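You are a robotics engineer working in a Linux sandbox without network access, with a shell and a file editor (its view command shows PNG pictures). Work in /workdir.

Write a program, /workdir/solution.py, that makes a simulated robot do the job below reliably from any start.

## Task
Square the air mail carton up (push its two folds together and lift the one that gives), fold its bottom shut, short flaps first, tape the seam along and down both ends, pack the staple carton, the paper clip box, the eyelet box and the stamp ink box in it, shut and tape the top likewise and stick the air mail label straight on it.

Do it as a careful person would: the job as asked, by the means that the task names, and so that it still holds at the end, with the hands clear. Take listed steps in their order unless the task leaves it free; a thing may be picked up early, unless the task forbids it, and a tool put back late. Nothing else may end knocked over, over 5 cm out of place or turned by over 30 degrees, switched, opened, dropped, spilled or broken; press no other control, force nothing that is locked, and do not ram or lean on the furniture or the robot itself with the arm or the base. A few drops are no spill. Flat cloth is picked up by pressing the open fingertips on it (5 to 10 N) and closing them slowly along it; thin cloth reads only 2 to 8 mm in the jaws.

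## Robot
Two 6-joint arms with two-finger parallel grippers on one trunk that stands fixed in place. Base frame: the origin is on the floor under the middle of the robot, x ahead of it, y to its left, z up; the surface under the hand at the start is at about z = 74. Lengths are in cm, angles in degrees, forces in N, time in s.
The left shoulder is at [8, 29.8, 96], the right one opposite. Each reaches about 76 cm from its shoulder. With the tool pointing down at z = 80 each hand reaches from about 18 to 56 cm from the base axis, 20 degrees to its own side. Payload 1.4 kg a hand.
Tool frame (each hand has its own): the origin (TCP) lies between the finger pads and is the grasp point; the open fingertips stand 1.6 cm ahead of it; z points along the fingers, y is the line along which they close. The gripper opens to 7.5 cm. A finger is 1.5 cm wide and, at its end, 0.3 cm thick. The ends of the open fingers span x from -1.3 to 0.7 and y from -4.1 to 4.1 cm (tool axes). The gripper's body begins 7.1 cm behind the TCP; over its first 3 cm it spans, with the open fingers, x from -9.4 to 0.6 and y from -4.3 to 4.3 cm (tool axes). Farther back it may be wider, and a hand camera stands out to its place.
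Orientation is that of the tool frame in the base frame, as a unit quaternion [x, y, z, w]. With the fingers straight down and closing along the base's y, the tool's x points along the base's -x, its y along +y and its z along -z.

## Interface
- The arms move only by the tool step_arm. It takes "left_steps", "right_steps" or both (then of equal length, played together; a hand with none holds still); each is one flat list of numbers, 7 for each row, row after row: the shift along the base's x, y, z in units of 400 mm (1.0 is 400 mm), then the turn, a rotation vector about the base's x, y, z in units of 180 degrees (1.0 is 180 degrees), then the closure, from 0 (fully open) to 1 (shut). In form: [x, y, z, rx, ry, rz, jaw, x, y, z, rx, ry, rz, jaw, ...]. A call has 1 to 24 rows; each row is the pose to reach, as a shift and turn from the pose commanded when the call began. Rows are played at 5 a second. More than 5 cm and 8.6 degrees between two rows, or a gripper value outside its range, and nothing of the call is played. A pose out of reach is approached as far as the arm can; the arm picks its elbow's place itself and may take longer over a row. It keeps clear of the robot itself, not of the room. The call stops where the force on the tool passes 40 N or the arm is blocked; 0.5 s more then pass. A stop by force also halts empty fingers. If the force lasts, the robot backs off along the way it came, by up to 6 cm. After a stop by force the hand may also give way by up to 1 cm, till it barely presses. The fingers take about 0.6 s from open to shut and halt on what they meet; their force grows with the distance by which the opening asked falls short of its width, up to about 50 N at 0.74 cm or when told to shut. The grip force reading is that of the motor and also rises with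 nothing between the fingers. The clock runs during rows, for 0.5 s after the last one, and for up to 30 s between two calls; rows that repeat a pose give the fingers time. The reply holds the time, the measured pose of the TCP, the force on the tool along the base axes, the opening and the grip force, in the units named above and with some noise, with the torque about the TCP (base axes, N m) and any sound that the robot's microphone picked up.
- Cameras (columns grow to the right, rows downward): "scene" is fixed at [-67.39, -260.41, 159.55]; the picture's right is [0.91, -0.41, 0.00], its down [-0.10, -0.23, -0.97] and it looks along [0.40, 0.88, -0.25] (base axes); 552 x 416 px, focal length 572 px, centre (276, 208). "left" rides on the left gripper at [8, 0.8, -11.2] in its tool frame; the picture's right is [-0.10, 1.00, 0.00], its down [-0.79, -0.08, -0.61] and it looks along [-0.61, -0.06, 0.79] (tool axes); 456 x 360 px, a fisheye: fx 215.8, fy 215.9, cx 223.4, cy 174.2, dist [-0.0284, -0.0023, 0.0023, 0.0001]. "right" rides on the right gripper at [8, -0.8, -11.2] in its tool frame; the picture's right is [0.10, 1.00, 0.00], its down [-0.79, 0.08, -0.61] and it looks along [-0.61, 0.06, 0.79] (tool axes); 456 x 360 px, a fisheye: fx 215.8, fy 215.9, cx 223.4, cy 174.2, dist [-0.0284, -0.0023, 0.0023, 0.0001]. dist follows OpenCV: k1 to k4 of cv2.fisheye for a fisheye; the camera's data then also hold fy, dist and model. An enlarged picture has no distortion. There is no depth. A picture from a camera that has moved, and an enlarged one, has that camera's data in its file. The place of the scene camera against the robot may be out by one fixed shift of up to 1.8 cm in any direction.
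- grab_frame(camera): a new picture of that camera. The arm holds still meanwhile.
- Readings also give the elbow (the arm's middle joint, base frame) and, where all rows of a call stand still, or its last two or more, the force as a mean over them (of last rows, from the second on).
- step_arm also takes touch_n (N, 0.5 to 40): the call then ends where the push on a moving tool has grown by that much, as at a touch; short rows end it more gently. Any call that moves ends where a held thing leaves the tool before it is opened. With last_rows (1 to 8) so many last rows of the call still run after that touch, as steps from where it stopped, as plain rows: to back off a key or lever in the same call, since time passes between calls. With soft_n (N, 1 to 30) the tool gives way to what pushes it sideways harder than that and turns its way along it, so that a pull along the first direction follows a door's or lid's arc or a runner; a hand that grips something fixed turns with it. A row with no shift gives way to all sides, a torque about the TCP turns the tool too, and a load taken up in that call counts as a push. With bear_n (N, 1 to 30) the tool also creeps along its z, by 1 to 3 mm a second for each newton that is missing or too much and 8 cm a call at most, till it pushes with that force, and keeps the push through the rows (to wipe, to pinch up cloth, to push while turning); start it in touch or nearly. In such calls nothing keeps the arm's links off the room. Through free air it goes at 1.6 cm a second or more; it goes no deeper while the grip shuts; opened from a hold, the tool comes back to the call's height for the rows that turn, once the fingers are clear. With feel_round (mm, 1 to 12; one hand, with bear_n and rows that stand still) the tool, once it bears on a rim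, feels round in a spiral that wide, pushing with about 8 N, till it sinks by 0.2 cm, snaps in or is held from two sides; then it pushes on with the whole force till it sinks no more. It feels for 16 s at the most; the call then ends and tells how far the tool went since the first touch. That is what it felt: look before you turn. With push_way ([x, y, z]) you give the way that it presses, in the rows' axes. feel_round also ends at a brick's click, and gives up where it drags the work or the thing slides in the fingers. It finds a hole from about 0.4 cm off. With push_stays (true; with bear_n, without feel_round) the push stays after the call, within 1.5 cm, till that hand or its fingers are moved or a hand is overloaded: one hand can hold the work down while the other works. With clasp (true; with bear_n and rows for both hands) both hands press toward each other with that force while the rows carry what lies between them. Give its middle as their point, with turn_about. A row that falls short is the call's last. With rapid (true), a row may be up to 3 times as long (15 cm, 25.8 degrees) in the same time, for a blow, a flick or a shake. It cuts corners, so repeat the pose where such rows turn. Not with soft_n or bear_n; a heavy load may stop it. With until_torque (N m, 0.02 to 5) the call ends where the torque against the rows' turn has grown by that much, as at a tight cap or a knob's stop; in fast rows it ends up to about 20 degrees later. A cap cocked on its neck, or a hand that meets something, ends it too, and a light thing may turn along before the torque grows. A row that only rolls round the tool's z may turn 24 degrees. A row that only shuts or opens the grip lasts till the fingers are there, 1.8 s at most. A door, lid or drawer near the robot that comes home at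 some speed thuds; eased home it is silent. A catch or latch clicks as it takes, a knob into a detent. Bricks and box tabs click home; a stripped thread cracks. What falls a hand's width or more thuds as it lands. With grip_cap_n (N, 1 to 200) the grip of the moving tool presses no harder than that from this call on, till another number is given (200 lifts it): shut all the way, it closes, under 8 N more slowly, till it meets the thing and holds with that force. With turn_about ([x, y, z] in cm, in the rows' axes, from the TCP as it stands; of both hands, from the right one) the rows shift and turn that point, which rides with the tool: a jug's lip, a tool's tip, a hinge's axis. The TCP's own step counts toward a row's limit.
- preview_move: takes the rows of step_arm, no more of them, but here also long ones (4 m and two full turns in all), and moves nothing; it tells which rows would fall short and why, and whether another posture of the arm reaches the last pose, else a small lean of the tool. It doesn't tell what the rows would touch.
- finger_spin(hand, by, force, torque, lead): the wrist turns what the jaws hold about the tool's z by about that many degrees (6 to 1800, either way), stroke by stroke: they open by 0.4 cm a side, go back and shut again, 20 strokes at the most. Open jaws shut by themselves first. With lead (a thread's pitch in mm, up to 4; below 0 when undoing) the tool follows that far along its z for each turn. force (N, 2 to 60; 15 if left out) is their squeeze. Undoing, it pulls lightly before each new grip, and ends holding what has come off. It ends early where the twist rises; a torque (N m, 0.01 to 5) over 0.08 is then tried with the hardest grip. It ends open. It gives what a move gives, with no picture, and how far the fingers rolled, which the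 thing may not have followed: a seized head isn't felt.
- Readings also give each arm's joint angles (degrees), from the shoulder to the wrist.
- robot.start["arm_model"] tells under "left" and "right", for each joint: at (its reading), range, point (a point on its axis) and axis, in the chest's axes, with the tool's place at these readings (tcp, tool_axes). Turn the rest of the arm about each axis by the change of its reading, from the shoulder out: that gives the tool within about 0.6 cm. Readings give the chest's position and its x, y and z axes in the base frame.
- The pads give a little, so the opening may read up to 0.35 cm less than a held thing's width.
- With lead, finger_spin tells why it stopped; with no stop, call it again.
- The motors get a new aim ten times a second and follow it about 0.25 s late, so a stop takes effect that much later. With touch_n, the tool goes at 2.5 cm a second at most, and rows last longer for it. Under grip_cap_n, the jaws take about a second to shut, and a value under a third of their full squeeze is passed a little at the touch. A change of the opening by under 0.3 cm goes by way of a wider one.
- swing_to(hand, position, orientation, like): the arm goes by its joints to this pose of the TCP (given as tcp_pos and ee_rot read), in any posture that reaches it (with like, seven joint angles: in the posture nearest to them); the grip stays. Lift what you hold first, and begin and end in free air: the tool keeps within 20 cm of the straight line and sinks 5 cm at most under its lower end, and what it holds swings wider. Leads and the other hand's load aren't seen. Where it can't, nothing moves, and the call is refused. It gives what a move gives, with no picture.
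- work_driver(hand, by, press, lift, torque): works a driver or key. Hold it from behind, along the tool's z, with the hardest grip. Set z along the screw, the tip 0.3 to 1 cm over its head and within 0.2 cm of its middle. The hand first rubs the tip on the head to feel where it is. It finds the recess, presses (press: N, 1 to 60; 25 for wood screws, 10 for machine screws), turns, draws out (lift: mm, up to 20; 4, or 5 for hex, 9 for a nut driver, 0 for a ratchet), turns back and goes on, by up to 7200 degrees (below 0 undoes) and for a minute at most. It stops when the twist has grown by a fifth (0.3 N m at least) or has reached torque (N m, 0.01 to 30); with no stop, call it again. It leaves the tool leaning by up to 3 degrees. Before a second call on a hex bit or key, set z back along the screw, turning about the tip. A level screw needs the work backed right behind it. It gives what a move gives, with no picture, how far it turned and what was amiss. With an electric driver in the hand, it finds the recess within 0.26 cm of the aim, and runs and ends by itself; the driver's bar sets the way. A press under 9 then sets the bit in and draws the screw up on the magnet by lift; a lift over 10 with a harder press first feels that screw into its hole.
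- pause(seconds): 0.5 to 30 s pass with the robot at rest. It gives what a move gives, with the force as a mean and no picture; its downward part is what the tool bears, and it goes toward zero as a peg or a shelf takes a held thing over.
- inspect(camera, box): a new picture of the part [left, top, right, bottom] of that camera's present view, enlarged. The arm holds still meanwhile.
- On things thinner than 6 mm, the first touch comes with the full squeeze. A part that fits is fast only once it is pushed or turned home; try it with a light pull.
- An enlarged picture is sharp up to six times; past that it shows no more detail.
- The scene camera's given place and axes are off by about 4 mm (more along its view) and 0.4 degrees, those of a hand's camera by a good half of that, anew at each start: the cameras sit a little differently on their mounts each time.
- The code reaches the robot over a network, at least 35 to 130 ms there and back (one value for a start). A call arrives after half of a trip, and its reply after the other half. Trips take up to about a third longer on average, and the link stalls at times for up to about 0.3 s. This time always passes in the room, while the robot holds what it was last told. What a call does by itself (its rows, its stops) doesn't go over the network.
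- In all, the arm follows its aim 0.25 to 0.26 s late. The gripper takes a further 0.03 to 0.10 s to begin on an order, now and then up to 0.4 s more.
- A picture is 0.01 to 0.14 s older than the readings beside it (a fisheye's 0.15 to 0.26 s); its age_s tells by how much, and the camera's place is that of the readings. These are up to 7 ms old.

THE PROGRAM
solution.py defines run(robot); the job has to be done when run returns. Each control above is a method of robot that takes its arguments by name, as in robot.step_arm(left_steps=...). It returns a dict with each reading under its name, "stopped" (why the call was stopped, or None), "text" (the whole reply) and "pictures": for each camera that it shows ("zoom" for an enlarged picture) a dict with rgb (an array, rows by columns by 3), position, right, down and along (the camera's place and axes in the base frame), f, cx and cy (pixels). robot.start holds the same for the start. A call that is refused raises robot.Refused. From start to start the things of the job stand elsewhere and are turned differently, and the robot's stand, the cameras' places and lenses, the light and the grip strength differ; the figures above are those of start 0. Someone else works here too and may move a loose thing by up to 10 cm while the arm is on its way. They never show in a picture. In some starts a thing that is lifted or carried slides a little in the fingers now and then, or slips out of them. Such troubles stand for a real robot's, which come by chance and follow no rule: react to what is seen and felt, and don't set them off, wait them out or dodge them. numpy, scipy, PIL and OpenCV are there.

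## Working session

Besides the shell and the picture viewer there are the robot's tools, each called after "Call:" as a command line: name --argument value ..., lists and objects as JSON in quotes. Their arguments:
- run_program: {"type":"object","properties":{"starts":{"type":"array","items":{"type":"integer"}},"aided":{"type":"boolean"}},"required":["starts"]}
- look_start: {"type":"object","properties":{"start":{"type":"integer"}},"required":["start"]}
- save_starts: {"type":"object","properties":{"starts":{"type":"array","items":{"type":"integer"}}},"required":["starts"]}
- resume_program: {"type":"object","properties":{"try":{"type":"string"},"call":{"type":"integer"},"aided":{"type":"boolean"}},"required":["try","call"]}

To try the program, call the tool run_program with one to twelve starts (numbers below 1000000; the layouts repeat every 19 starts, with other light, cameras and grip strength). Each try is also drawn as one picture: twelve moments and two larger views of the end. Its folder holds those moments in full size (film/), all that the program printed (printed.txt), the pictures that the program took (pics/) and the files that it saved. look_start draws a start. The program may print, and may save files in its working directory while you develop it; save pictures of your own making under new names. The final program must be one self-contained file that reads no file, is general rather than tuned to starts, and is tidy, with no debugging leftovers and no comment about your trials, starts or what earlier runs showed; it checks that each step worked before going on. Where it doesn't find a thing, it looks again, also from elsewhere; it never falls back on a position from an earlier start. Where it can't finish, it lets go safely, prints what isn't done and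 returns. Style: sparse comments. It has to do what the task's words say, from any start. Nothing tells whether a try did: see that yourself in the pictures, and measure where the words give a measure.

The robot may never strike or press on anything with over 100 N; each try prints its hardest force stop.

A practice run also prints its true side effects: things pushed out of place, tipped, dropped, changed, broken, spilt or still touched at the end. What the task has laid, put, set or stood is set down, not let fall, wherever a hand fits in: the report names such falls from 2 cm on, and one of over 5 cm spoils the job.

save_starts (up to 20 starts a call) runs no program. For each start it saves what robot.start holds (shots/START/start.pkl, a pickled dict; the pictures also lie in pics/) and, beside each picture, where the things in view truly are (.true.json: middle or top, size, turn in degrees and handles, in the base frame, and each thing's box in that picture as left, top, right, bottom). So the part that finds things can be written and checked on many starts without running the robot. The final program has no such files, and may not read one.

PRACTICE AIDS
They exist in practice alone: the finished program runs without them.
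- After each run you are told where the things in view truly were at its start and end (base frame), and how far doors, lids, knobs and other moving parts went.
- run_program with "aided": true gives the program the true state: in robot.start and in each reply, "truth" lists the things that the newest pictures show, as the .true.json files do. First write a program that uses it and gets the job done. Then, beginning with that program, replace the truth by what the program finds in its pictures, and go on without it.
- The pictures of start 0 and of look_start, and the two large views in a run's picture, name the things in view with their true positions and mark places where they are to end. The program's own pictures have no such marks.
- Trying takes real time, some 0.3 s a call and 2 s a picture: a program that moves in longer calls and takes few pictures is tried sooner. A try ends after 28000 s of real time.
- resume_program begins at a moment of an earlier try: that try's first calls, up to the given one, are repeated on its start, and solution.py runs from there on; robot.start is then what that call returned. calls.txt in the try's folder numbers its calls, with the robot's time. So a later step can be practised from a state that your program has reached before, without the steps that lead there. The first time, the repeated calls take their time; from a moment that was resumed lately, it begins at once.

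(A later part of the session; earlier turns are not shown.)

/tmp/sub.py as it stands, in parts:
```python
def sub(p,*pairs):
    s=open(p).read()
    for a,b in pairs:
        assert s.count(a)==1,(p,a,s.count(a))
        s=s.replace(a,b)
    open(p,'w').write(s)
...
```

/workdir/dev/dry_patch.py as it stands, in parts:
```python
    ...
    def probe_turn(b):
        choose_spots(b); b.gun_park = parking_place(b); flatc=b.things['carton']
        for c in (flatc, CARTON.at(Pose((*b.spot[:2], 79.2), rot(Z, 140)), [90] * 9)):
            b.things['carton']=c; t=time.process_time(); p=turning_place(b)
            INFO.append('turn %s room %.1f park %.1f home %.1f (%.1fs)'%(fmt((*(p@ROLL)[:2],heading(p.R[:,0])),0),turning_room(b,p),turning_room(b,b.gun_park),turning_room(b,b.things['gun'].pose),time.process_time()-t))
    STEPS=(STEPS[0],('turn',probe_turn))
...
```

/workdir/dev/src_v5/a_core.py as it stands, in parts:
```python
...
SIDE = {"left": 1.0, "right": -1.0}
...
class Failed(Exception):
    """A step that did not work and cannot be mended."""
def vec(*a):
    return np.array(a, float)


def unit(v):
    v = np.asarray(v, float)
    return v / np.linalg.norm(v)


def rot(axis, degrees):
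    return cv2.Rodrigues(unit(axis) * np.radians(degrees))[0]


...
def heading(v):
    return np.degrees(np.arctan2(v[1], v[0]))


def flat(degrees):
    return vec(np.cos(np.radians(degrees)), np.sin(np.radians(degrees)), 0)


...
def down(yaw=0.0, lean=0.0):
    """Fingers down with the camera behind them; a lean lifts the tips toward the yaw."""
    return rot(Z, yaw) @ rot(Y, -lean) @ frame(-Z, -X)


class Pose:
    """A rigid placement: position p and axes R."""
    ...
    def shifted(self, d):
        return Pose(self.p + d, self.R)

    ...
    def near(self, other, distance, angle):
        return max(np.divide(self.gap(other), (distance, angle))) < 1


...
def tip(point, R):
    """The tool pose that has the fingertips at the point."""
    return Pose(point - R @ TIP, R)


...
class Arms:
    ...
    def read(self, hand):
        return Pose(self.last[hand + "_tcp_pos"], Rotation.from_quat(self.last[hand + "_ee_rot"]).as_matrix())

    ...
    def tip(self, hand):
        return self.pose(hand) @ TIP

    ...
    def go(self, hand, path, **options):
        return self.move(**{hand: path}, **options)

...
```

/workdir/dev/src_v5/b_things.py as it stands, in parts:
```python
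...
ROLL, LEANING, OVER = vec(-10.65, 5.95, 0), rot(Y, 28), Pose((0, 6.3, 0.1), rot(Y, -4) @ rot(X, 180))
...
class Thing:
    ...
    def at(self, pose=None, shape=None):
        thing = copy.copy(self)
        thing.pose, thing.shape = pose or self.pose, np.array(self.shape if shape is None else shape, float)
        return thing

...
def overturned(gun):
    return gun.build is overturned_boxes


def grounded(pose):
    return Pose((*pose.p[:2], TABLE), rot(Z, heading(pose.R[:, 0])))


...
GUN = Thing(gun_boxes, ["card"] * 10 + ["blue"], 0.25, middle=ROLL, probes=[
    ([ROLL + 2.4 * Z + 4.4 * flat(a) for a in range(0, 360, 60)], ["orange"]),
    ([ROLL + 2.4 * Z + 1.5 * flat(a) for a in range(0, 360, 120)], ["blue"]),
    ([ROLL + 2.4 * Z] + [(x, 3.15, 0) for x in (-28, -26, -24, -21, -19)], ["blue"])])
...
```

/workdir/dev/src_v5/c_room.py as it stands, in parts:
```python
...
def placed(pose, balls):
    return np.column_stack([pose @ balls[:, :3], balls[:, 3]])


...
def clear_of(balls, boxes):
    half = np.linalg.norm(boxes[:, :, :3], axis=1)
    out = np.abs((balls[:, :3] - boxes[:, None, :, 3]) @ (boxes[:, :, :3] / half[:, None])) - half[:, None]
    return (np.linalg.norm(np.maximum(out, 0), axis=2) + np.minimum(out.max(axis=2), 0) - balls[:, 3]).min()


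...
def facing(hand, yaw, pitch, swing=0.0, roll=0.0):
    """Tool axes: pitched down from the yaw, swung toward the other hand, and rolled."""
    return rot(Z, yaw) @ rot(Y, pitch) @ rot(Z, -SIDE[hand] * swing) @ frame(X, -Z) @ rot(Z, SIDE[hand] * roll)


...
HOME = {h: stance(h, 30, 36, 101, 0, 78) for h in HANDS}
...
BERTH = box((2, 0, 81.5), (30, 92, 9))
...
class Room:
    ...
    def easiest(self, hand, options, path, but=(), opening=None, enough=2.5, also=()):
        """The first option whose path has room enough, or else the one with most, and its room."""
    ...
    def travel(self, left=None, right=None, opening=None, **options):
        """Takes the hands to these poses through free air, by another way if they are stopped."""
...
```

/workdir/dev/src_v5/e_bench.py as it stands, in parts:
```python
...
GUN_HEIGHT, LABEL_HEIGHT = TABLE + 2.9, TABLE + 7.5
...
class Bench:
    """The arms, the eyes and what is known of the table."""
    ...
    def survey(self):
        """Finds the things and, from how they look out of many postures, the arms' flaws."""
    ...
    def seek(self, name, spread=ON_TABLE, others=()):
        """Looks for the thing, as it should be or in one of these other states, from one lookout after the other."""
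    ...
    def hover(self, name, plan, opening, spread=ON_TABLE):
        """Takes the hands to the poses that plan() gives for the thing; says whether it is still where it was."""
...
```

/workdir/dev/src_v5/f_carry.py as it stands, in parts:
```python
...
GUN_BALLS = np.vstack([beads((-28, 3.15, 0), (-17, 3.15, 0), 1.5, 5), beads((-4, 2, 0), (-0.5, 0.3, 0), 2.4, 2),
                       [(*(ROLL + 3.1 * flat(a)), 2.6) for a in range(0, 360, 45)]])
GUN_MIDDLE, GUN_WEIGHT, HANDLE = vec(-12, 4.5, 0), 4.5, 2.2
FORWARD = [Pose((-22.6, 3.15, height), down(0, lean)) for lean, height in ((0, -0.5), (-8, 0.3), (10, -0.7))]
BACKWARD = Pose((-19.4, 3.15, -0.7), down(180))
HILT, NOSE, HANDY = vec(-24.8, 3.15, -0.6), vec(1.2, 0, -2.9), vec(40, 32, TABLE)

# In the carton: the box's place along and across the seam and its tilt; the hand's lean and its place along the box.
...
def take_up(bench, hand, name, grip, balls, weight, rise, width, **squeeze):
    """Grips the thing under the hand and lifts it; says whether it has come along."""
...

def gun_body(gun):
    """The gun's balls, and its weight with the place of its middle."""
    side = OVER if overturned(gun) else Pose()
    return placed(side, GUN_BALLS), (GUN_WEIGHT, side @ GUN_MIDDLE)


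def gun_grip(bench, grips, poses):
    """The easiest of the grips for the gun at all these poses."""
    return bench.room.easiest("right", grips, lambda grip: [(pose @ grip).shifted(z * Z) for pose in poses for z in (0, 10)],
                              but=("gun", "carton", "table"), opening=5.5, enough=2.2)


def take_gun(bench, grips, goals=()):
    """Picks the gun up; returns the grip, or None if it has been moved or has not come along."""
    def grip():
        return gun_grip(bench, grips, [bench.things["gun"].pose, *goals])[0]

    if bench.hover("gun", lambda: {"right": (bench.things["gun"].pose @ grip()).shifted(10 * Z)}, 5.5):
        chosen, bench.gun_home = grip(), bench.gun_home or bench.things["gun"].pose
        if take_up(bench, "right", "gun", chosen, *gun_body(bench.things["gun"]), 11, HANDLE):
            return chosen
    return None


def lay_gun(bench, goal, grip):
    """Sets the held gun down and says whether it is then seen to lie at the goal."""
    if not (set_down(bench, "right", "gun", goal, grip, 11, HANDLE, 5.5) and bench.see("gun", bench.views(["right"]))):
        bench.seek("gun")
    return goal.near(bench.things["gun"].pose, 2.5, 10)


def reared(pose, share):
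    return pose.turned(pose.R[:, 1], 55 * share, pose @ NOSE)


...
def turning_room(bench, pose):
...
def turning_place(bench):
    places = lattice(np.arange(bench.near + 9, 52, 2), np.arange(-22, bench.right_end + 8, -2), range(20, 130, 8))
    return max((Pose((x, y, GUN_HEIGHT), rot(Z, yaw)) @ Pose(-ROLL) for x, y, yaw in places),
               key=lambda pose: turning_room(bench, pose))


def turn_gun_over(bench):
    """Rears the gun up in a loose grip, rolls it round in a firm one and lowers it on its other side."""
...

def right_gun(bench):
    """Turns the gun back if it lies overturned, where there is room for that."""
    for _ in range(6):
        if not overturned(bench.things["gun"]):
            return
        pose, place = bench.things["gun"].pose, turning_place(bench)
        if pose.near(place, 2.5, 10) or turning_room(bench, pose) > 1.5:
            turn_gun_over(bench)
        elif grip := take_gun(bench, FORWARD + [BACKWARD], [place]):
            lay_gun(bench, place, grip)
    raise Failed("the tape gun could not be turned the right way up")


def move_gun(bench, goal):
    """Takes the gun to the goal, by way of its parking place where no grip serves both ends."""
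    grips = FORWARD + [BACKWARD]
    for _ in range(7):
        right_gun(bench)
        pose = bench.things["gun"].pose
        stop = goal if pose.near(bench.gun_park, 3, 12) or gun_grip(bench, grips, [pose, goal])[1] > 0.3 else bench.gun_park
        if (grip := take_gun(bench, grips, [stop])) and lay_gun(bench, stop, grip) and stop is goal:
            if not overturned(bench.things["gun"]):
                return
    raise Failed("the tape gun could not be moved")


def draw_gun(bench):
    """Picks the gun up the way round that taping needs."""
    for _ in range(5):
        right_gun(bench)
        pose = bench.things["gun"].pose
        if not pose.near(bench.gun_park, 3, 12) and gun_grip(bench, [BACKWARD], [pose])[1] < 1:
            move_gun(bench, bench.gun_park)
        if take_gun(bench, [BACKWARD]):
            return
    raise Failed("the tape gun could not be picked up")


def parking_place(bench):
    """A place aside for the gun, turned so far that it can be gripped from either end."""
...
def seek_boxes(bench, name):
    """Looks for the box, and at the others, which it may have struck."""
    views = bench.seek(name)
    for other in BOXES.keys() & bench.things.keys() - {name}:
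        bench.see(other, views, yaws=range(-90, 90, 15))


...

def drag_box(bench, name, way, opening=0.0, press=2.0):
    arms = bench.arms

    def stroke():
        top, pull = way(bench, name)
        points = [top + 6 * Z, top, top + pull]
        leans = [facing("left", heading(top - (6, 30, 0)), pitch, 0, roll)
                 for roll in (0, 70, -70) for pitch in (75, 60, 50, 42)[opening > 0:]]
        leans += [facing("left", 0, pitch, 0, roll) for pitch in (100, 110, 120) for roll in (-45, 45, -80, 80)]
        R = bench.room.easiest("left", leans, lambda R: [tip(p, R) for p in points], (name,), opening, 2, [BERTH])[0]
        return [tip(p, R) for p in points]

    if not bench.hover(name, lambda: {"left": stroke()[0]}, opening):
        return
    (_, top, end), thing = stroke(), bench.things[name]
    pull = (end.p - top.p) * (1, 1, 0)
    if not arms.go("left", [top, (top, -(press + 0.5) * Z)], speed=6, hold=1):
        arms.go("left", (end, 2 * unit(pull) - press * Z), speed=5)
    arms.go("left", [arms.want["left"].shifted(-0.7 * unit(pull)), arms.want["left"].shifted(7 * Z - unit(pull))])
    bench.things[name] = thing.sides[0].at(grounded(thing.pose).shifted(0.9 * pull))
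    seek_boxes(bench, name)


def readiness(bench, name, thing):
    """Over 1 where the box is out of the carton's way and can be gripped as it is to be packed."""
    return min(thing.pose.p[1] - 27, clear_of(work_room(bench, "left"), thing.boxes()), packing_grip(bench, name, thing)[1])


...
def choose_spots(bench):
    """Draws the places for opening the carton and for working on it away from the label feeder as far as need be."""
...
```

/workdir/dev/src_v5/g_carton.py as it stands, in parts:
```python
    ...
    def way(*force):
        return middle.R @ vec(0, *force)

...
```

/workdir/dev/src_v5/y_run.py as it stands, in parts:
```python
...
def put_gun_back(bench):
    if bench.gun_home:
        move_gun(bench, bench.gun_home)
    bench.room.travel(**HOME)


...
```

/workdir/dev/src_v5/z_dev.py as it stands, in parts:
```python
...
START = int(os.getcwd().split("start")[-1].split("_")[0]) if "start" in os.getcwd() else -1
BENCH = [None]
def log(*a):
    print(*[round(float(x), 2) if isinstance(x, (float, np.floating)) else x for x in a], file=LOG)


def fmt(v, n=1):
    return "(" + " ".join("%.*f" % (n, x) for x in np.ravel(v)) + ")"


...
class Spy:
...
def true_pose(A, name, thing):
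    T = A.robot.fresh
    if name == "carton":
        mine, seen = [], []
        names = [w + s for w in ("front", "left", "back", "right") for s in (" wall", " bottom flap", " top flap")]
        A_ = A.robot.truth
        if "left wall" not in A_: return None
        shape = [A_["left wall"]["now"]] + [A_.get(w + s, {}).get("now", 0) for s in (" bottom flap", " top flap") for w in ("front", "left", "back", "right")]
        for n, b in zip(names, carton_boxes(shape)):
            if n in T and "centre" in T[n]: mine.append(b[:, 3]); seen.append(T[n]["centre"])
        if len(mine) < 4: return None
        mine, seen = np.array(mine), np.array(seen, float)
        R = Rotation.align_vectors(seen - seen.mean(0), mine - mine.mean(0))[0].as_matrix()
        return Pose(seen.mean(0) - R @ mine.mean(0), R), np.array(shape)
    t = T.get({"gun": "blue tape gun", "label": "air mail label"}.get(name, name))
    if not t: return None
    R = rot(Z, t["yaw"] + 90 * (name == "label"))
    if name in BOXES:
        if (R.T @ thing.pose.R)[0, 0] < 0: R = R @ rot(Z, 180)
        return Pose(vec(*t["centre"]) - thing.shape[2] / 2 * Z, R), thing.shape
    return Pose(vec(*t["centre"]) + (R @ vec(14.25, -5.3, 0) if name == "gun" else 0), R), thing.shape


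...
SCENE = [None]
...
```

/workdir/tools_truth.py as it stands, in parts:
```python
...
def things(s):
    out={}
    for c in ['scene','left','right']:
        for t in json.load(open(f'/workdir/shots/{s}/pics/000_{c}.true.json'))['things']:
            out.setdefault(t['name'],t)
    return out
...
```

View /workdir/pics/m.png

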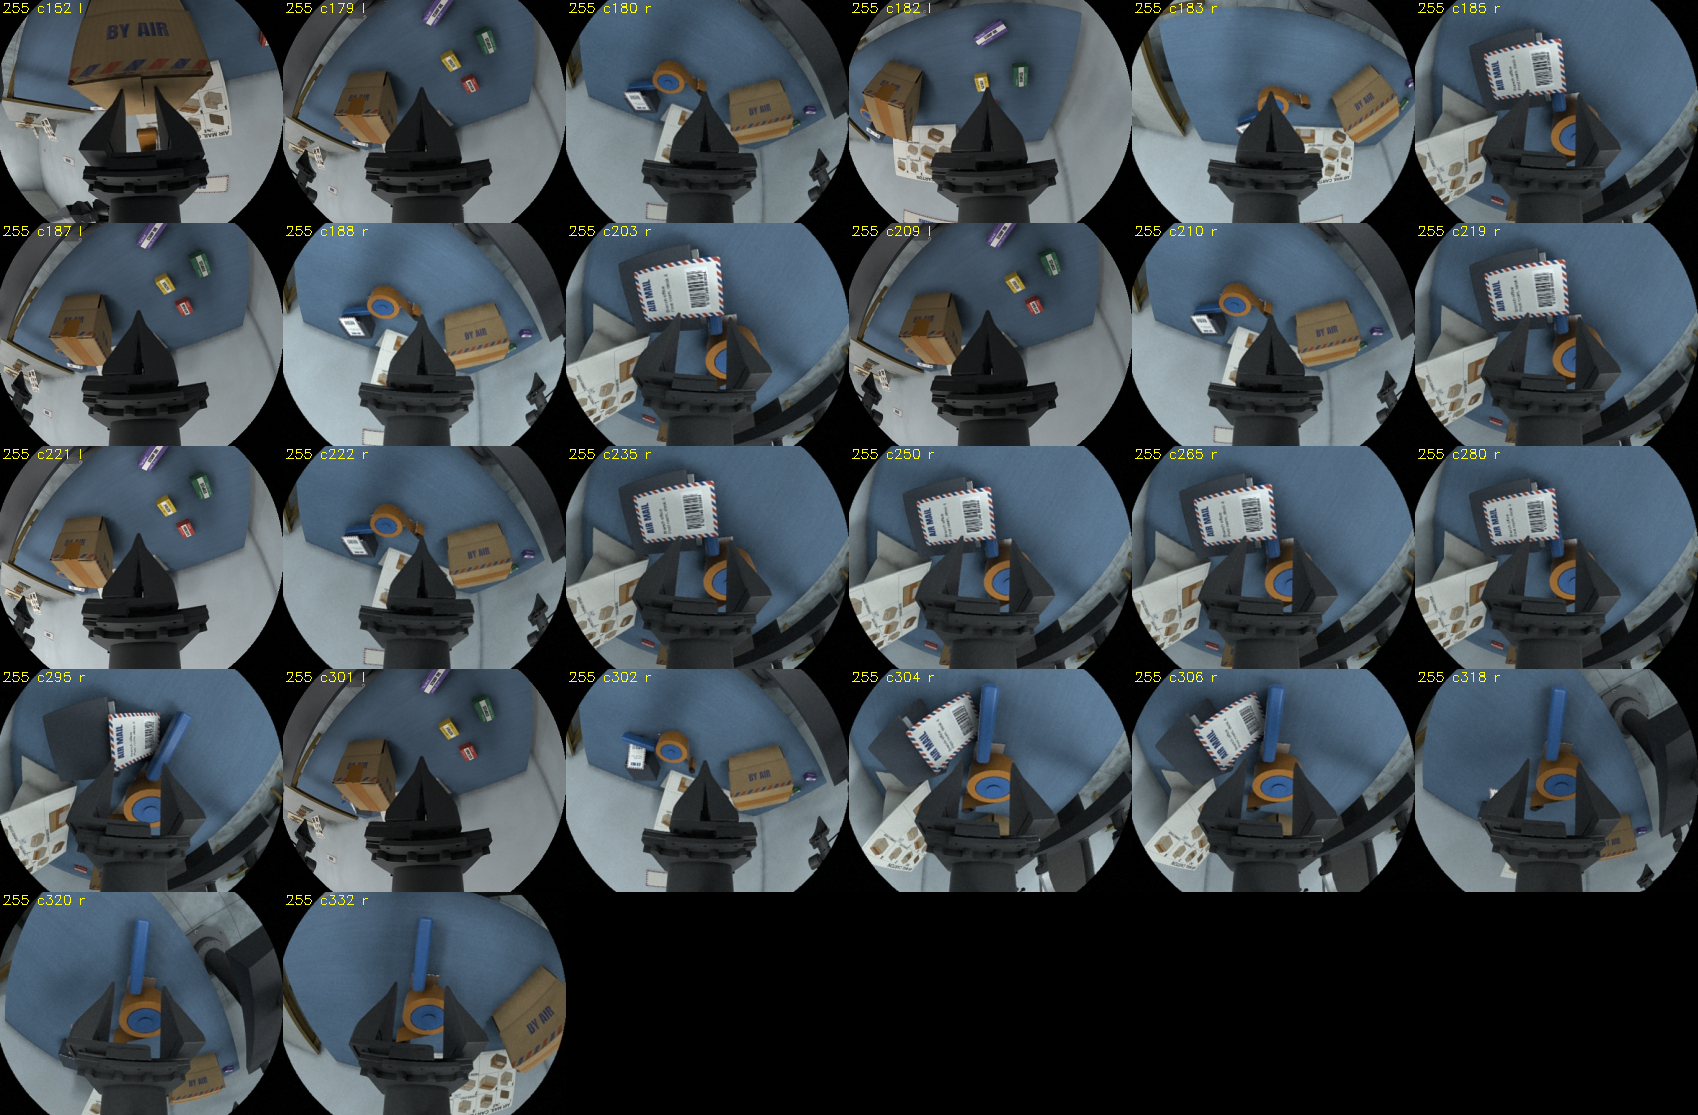

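```bash
cd /workdir; grep -n "def gun_boxes" -A8 src/b_things.py; grep -n "^GUN\b\|^OVERTURNED\|^FEEDER\|^LABEL" -A3 src/b_things.py; grep -n "def lay_tape" -B2 -A42 src/i_tape.py; grep -n "    def move" -A62 src/a_core.py; grep -n "^def tip\|^def down" -A3 src/a_core.py; awk '{printf "%s:%.1f%s ", $1,$2-t,substr($4,1,1); t=$2}' runs/073_start252/calls.txt | tr ' ' '\n' | awk -F: '{a[NR]=$0} END{for(i=2;i<NR;i++) if (a[i] ~ /p$/) printf "%s %s | ", a[i-1], a[i]}'
```

```text
45:def gun_boxes(_):
46-    """Roll, handle and nose. The origin is the roller's middle; x runs from the handle to it and y toward the roll."""
47-    return drum(ROLL, 5.5, 4.8, 10) + [box((-23.0, 3.15, -0.25), (12.95, 1.9, 2.7)), box((-4, 2.8, 0), (11, 3, 4.8), rot(Z, -35))]
48-
49-
50-def overturned_boxes(_):
51-    """The gun with its plate up, in axes that have the handle where it is on the gun the right way up."""
52-    plate = [box((-12.7, 4.1, -2.9), (10.8, 6.4, 0.6)), box((-5.3, 2.1, -2.9), (10.3, 4.5, 0.6), rot(Z, -43))]
53-    return [np.column_stack([OVER.R @ part[:, :3], OVER @ part[:, 3]]) for part in gun_boxes(_) + plate]
116:GUN = Thing(gun_boxes, ["card"] * 10 + ["blue"], 0.25, middle=ROLL, probes=[
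117-    ([ROLL + 2.4 * Z + 4.4 * flat(a) for a in range(0, 360, 60)], ["orange"]),
118-    ([ROLL + 2.4 * Z + 1.5 * flat(a) for a in range(0, 360, 120)], ["blue"]),
119-    ([ROLL + 2.4 * Z] + [(x, 3.15, 0) for x in (-28, -26, -24, -21, -19)], ["blue"])])
120:OVERTURNED = Thing(overturned_boxes, [*GUN.colours, "", "", ""], 0.42, middle=OVER @ ROLL, probes=[
121-    (OVER @ [ROLL - 2.4 * Z + 4.6 * flat(a) for a in range(30, 151, 30)], ["orange"]),
122-    (OVER @ [ROLL + (0, 2.9, -2.4), *lattice((-28, -26, -24, -21, -19), (3.15,), (0,))], ["blue"])])
123:LABEL = Thing(lambda _: [box((0, 0, 0), (11.4, 7.5, 0.05))], ["white"], 0.55, probes=[
124-    (lattice((-4.2, 0, 4.2), (-2.6, 0, 2.6), (0,)), ["white"]), (lattice((-7.2, 7.2), (-2.5, 0, 2.5), (0,)), ["dark"]),
125-    (lattice((-4, 0, 4), (-5.2,), (0,)), ["dark"]), (lattice((-4, 0, 4), (5.2,), (0,)), ["dark"])])
126:FEEDER = Thing(lambda _: [box((2.6, 0, -3.6), (11.8, 12.0, 7.8))], ["black"])
127-POSTER = Thing(lambda _: [box(LEANING[:, 2] * 15.5, (0.3, 42.5, 31), LEANING)], ["white"], 0.38, probes=[
128-    (lattice((0,), (-19, -10, 0, 10, 19), (1.5, 8, 15)) @ LEANING.T, ["white", "card"]),
129-    (lattice((0,), (-12, -4, 4, 12), (6, 16, 24)) @ LEANING.T, ["card"]),
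119-
120-
121:def lay_tape(bench):
122-    for _ in range(4):
123-        draw_gun(bench)
124-        bench.room.travel(left=stance("left", *LOOKOUTS[0]), speed=15, spin=30,
125-                          right=rolling(lid_of(bench.things["carton"]), BACKWARD, *BEFORE_WALL)[0])
126-        bench.arms.wait(1)
127-        grip = holds(bench, "right", HANDLE) and seat_in_hand(bench)
128-        rolled = grip and roll_strip(bench, grip)
129-        bench.room.travel(left=HOME["left"])
130-        if not lay_gun(bench, bench.gun_park, grip or BACKWARD):
131-            move_gun(bench, bench.gun_park)
132-        if rolled:
133-            return
134-        herd(bench, taping_place(bench))
135-    raise Failed("the tape gun does not stay in the hand")
136-
137-
138-def taped(bench):
139-    """Whether the tape's deeper colour shows all along the seam and down both ends."""
140-    views, lid = bench.look_from(LOOKOUTS[0]), lid_of(bench.things["carton"])
141-    spots = [(vec(x, 0, 0), Z) for x in range(-9, 10, 3)] + [(vec(10.9 * side, 0, -2.2), side * X) for side in (-1, 1)]
142-
143-    def warmth(view, points):
144-        red, _, blue = np.log(view.read(view.rgb, view.pixels(points)[None])[0].T + 0.025)
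145-        return np.median(red - blue)
146-
147-    def contrast(view, spot, normal):
148-        points = lid @ (spot + lattice((0,), (-1, 0, 1, -5.4, -4.7, -4, 4, 4.7, 5.4), (0,)))
149-        seen = unit(view.pose.p - points[1]) @ lid.R @ normal > 0.15 and view.shows(points[:3]).all()
150-        return warmth(view, points[:3]) - warmth(view, points[3:]) if seen else 0
151-
152-    return all(max(contrast(view, *spot) for view in views) > 0.17 for spot in spots)
153-
154-
155-def tape_shut(bench):
156-    for _ in range(3):
157-        herd(bench, taping_place(bench))
158-        lay_tape(bench)
159-        shut = check_flaps(bench, LONG).min() > 78
160-        herd(bench)
161-        if shut and taped(bench):
162-            return
163-    raise Failed("the tape does not hold the seam")
257:    def move(self, left=None, right=None, speed=20.0, spin=40.0, opening=None, hold=0, **options):
258-        """Go through one waypoint or a list of them a hand; returns why that was cut short, or None."""
259-        paths = {h: p if isinstance(p, list) else [p] for h, p in zip(HANDS, (left, right)) if p is not None}
260-        legs = max(len(p) for p in paths.values())
261-        for h, p in paths.items():
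262-            p = [w if isinstance(w, tuple) else (w, np.zeros(3)) for w in p]
263-            paths[h] = [(self.want[h], self.push[h])] + p + p[-1:] * (legs - len(p))
264-            asked = opening.get(h) if isinstance(opening, dict) else opening
265-            self.opening[h] = self.opening[h] if asked is None else asked
266-
267-        def lasts(a, b):
268-            far, angle = a[0].gap(b[0])
269-            return max(far / speed, angle / spin, np.linalg.norm(b[1] - a[1]) / (3 * speed), 1e-6)
270-
271-        ends = np.cumsum([0] + [max(lasts(p[i], p[i + 1]) for p in paths.values()) for i in range(legs)])
272-        marks = [0.0]
273-        for end in ends[1:]:
274-            if end - marks[-1] > 0.12 or end == ends[-1]:
275-                marks += list(np.linspace(marks[-1], end, max(int(np.ceil((end - marks[-1]) * 5 - 1e-6)), 1) + 1)[1:])
276-        rows = []
277-        for t in marks[1:] + marks[-1:] * hold:
278-            i = int(np.clip(np.searchsorted(ends, t - 1e-9) - 1, 0, legs - 1))
279-            share = min((t - ends[i]) / (ends[i + 1] - ends[i]), 1.0)
280-            row = {}
281-            for h, p in paths.items():
282-                push = p[i][1] + share * (p[i + 1][1] - p[i][1])
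283-                row[h] = self.flaws[h].command(p[i][0].toward(p[i + 1][0], share),
284-                                               [(push, self.point[h]), self.load[h]], self.trail[h])
285-            rows += bridge(rows[-1] if rows else self.told, row, 4.9)
286-        for h, p in paths.items():
287-            self.want[h], self.push[h] = p[-1]
288-        return self._play(rows, options)
289-
290-    def _play(self, rows, options):
291-        while rows:
292-            size = -(-len(rows) // -(-len(rows) // 24))
293-            part, rows = {h: [row[h] for row in rows[:size]] for h in rows[0]}, rows[size:]
294-            steps = {h + "_steps": [float(v) for pose in poses for v in
295-                                    (*(pose.p - self.told[h].p) / 40, *rotvec(pose.R @ self.told[h].R.T) / 180,
296-                                     1 - self.opening[h] / OPEN)] for h, poses in part.items()}
297-            self.last = self.robot.step_arm(**steps, **options)
298-            self.told.update({h: poses[-1] for h, poses in part.items()})
299-            short = any(key.startswith(h + " hand out of reach") for h in part for key in self.last)
300-            why = self.last["stopped"] or ("out of reach" if short else None)
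301-            if why:
302-                # An arm that merely sags under its load may be taken for blocked at a call's end.
303-                sagged = "blocked" in why and any(f"row {size} ({h}" in why and self.load[h][0].any() for h in part)
304-                self._take_stock(part, go_on=sagged and rows)
305-                if not (sagged and rows):
306-                    return None if sagged else why
307-                rows[:1] = bridge(self.told, rows[0], 1.5)
308-        return None
309-
310-    def _take_stock(self, moved, go_on):
311-        """A stop sets both arms' aims to where they are, so a hand that was holding something down presses anew."""
312-        hands = HANDS if self.last["stopped"] else moved
313-        pressing = {h: self.told[h] for h in hands if h not in moved and self.push[h].any()}
314-        self.wait(0.7)
315-        self.lost.update(hands)
316-        for h in hands:
317-            self.told[h] = self.flaws[h].command(self.pose(h), [self.load[h]], self.trail[h])
318-            if h in moved and not go_on:
319-                self.want[h], self.push[h] = self.pose(h), np.zeros(3)
64:def down(yaw=0.0, lean=0.0):
65-    """Fingers down with the camera behind them; a lean lifts the tips toward the yaw."""
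66-    return rot(Z, yaw) @ rot(Y, -lean) @ frame(-Z, -X)
67-
--
146:def tip(point, R):
147-    """The tool pose that has the fingertips at the point."""
148-    return Pose(point - R @ TIP, R)
149-
32:1.0s 33:1.1p | 47:2.0s 48:1.1p | 61:2.0s 62:1.0p | 100:1.7s 101:1.3p | 108:3.2s 109:4.5p | 112:3.0s 113:1.2p | 114:1.0s 115:1.3p | 133:2.8s 134:12.6p | 143:4.4s 144:8.6p | 165:1.5s 166:1.1p | 169:5.4s 170:1.6p | 245:2.3s 246:1.1p | 265:2.0s 266:1.0p | 285:2.0s 286:1.1p | 305:1.9s 306:1.1p | 322:3.3s 323:3.5p | 330:2.8s 331:12.6p | 340:4.4s 341:8.6p | 362:1.1s 363:1.1p | 366:4.2s 367:1.5p | 469:1.1s 470:1.1p | 
```

```bash
cd /workdir; cat > /tmp/e1.py <<'EOF'
exec(open('/tmp/sub.py').read())
s = open('src/f_carry.py').read()
old_drag = s[s.index('def drag_box('):s.index('def readiness(')]
sub('src/f_carry.py',
(old_drag, '''def drag_box(bench, name, way, opening=0.0, press=2.0):
    if drag(bench, "left", name, way, opening, press):
        bench.things[name] = bench.things[name].sides[0].at(grounded(bench.things[name].pose))
        seek_boxes(bench, name)


'''),
('''def gun_body(gun):''', '''def drag(bench, hand, name, way, opening, press):
    """Pulls the thing along with the fingertips as way() tells; says whether it was there to be pulled."""
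    arms = bench.arms

    def stroke():
        top, pull = way(bench, name)
        points = [top + 6 * Z, top, top + pull]
        leans = [facing(hand, heading(top - (6, 30 * SIDE[hand], 0)), pitch, 0, roll)
                 for roll in (0, 70, -70) for pitch in (75, 60, 50, 42)[opening > 0:]]
        leans += [facing(hand, 0, pitch, 0, roll) for pitch in (100, 110, 120) for roll in (-45, 45, -80, 80)]
        R = bench.room.easiest(hand, leans, lambda R: [tip(p, R) for p in points], (name,), opening, 2, [BERTH])[0]
        return [tip(p, R) for p in points]

    if not bench.hover(name, lambda: {hand: stroke()[0]}, opening):
        return False
    (_, top, end), thing = stroke(), bench.things[name]
    pull = (end.p - top.p) * (1, 1, 0)
    if not arms.go(hand, [top, (top, -(press + 0.5) * Z)], speed=6, hold=1):
        arms.go(hand, (end, max(2, 0.6 * press) * unit(pull) - press * Z), speed=5)
    arms.go(hand, [arms.want[hand].shifted(-0.7 * unit(pull)), arms.want[hand].shifted(7 * Z - unit(pull))])
    bench.things[name] = thing.at(thing.pose.shifted(0.9 * pull))
    return True


def gun_body(gun):'''),
('''BACKWARD = Pose((-19.4, 3.15, -0.7), down(180))
''', '''BACKWARD = Pose((-19.4, 3.15, -0.7), down(180))
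GUN_GRIPS = FORWARD + [BACKWARD]
'''),
('''    """Picks the gun up; returns the grip, or None if it has been moved or has not come along."""''',
 '''    """Picks the gun up; returns the grip, or None if it has been moved, leaves the hand no room or has not come along."""'''),
('''        if take_up(bench, "right", "gun", chosen, *gun_body(bench.things["gun"]), 11, HANDLE):
            return chosen
''', '''        roomy = gun_grip(bench, [chosen], [bench.things["gun"].pose])[1] > -0.3
        if roomy and take_up(bench, "right", "gun", chosen, *gun_body(bench.things["gun"]), 11, HANDLE):
            return chosen
'''),
('''def reared(pose, share):''', '''def tugging(bench, name):
    """Where the fingertips press on the gun's roll, and where they pull it to make room at its handle."""
    gun, obstacles = bench.things[name], bench.room.obstacles((name, "table"))
    hub, balls = gun.pose @ gun.middle, gun_body(gun)[0]

    def merit(pull):
        rooms = [clear_of(placed(gun.pose.shifted(t * pull), balls), obstacles) for t in (0.3, 0.65, 1)]
        rooms += [gun_grip(bench, GUN_GRIPS, [gun.pose.shifted(pull)])[1], *(hub + pull)[:2] - (bench.near, bench.right_end)]
        return np.minimum(rooms, (1, 2, 3, 2.2, 8, 8)).sum() - 0.03 * np.linalg.norm(hub + pull - bench.gun_park @ ROLL)

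    pull = max((7 * flat(angle) for angle in range(0, 360, 20)), key=merit)
    return hub + 2.5 * Z - 0.3 * pull, pull


def reared(pose, share):'''),
('''def right_gun(bench):
    """Turns the gun back if it lies overturned, where there is room for that."""
    for _ in range(6):
        if not overturned(bench.things["gun"]):
            return
        pose, place = bench.things["gun"].pose, turning_place(bench)
        if pose.near(place, 2.5, 10) or turning_room(bench, pose) > 1.5:
            turn_gun_over(bench)
        elif grip := take_gun(bench, FORWARD + [BACKWARD], [place]):
            lay_gun(bench, place, grip)
    raise Failed("the tape gun could not be turned the right way up")
''', '''def ready_gun(bench, tries):
    """Pulls the gun out where its handle has too little room, more after failed tries, and turns it the right way up."""
    for more in range(9):
        pose = bench.things["gun"].pose
        if gun_grip(bench, GUN_GRIPS, [pose])[1] < min(0.6 * (tries + more) - 0.2, 1):
            bench.gun_home = bench.gun_home or pose
            drag(bench, "right", "gun", tugging, 0.0, 10)
            bench.seek("gun")
        elif not overturned(bench.things["gun"]):
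            return
        elif pose.near(place := turning_place(bench), 2.5, 10) or turning_room(bench, pose) > 1.5:
            turn_gun_over(bench)
        elif grip := take_gun(bench, GUN_GRIPS, [place]):
            lay_gun(bench, place, grip)
    raise Failed("the tape gun could not be laid so that it can be gripped")
'''),
('''    grips = FORWARD + [BACKWARD]
    for _ in range(7):
        right_gun(bench)
        pose = bench.things["gun"].pose
        stop = goal if pose.near(bench.gun_park, 3, 12) or gun_grip(bench, grips, [pose, goal])[1] > 0.3 else bench.gun_park
        if (grip := take_gun(bench, grips, [stop])) and''', '''    for tries in range(7):
        ready_gun(bench, tries)
        pose = bench.things["gun"].pose
        stop = goal if pose.near(bench.gun_park, 3, 12) or gun_grip(bench, GUN_GRIPS, [pose, goal])[1] > 0.3 else bench.gun_park
        if (grip := take_gun(bench, GUN_GRIPS, [stop])) and'''),
('''    for _ in range(5):
        right_gun(bench)
''', '''    for tries in range(5):
        ready_gun(bench, tries)
'''))
EOF
python3 /tmp/e1.py; grep -n "def grounded" -A5 src/*.py; grep -n "right_gun" src/*.py
cat > dev/r10.py <<'EOF'
def gun_state(b, tag):
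    t = b.arms.robot.fresh.get("blue tape gun"); g = b.things.get("gun"); l = b.arms.robot.fresh.get("air mail label")
    log("   GUN", tag, t and {k: t[k] for k in t if k in ("centre", "yaw", "tilt")}, "room %.1f" % gun_grip(b, GUN_GRIPS, [g.pose])[1], "label", l and l["centre"])
def run(robot):
    global drag
    try:
        spy = Spy(robot); b = Bench(spy); SCENE[0] = robot.start["pictures"]["scene"]; BENCH[0] = b
        b.survey(); choose_spots(b); b.room.travel(**HOME); b.gun_park = parking_place(b)
        plain = drag
        def drag(bench, hand, name, way, opening, press):
            gun_state(b, "BEFORE press %d" % press); top, pull = way(bench, name); log("   GUN PULL", fmt(pull))
            r = plain(bench, hand, name, way, opening, press); b.seek("gun"); gun_state(b, "AFTER %s" % r); return r
        lab = b.things["label"].pose; hd = heading(lab.R[:, 0]); inward = flat(hd)
        handle = lab @ vec(-5.6, -1, 0); trap = Pose((*handle[:2], GUN_HEIGHT), rot(Z, hd + 90)) @ Pose((22.6, -3.15, 0))
        obs = b.room.obstacles(("gun", "table")); before = trap.shifted(-7 * inward)
        log("   GUN TRAP", fmt(trap.p), hd + 90, "clear", clear_of(placed(before, GUN_BALLS), obs), clear_of(placed(trap, GUN_BALLS), obs), "grip", gun_grip(b, GUN_GRIPS, [before])[1], gun_grip(b, GUN_GRIPS, [trap])[1])
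        if clear_of(placed(before, GUN_BALLS), obs) > 0.5 and gun_grip(b, GUN_GRIPS, [before])[1] > 0.5:
            move_gun(b, before)
            def into(bench, name):
                pull = (trap @ ROLL - b.things["gun"].pose @ ROLL) * (1, 1, 0)
                return b.things["gun"].pose @ ROLL + 2.5 * Z - 2.1 * unit(pull), pull
            drag(b, "right", "gun", into, 0.0, (6, 10, 14)[START % 3])
        else:
            move_gun(b, b.gun_park)
            def into(bench, name): return b.things["gun"].pose @ ROLL + 2.5 * Z + 2.1 * X, -5 * X + 3 * Y
            drag(b, "right", "gun", into, 0.0, (6, 10, 14)[START % 3])
        put_gun_back(b); gun_state(b, "END")
    except Exception:
        log(traceback.format_exc())
EOF
./mk.sh dev/r10.py
```

```text
src/b_things.py:108:def grounded(pose):
src/b_things.py-109-    return Pose((*pose.p[:2], TABLE), rot(Z, heading(pose.R[:, 0])))
src/b_things.py-110-
src/b_things.py-111-
src/b_things.py-112-CARTON = Thing(carton_boxes, ["card"] * 12, 0.7, [90] + [0] * 8)
src/b_things.py-113-FLAT_CARTON = Thing(carton_boxes, ["card"] * 12, 0.7, [2] + [0] * 8, [
built
```

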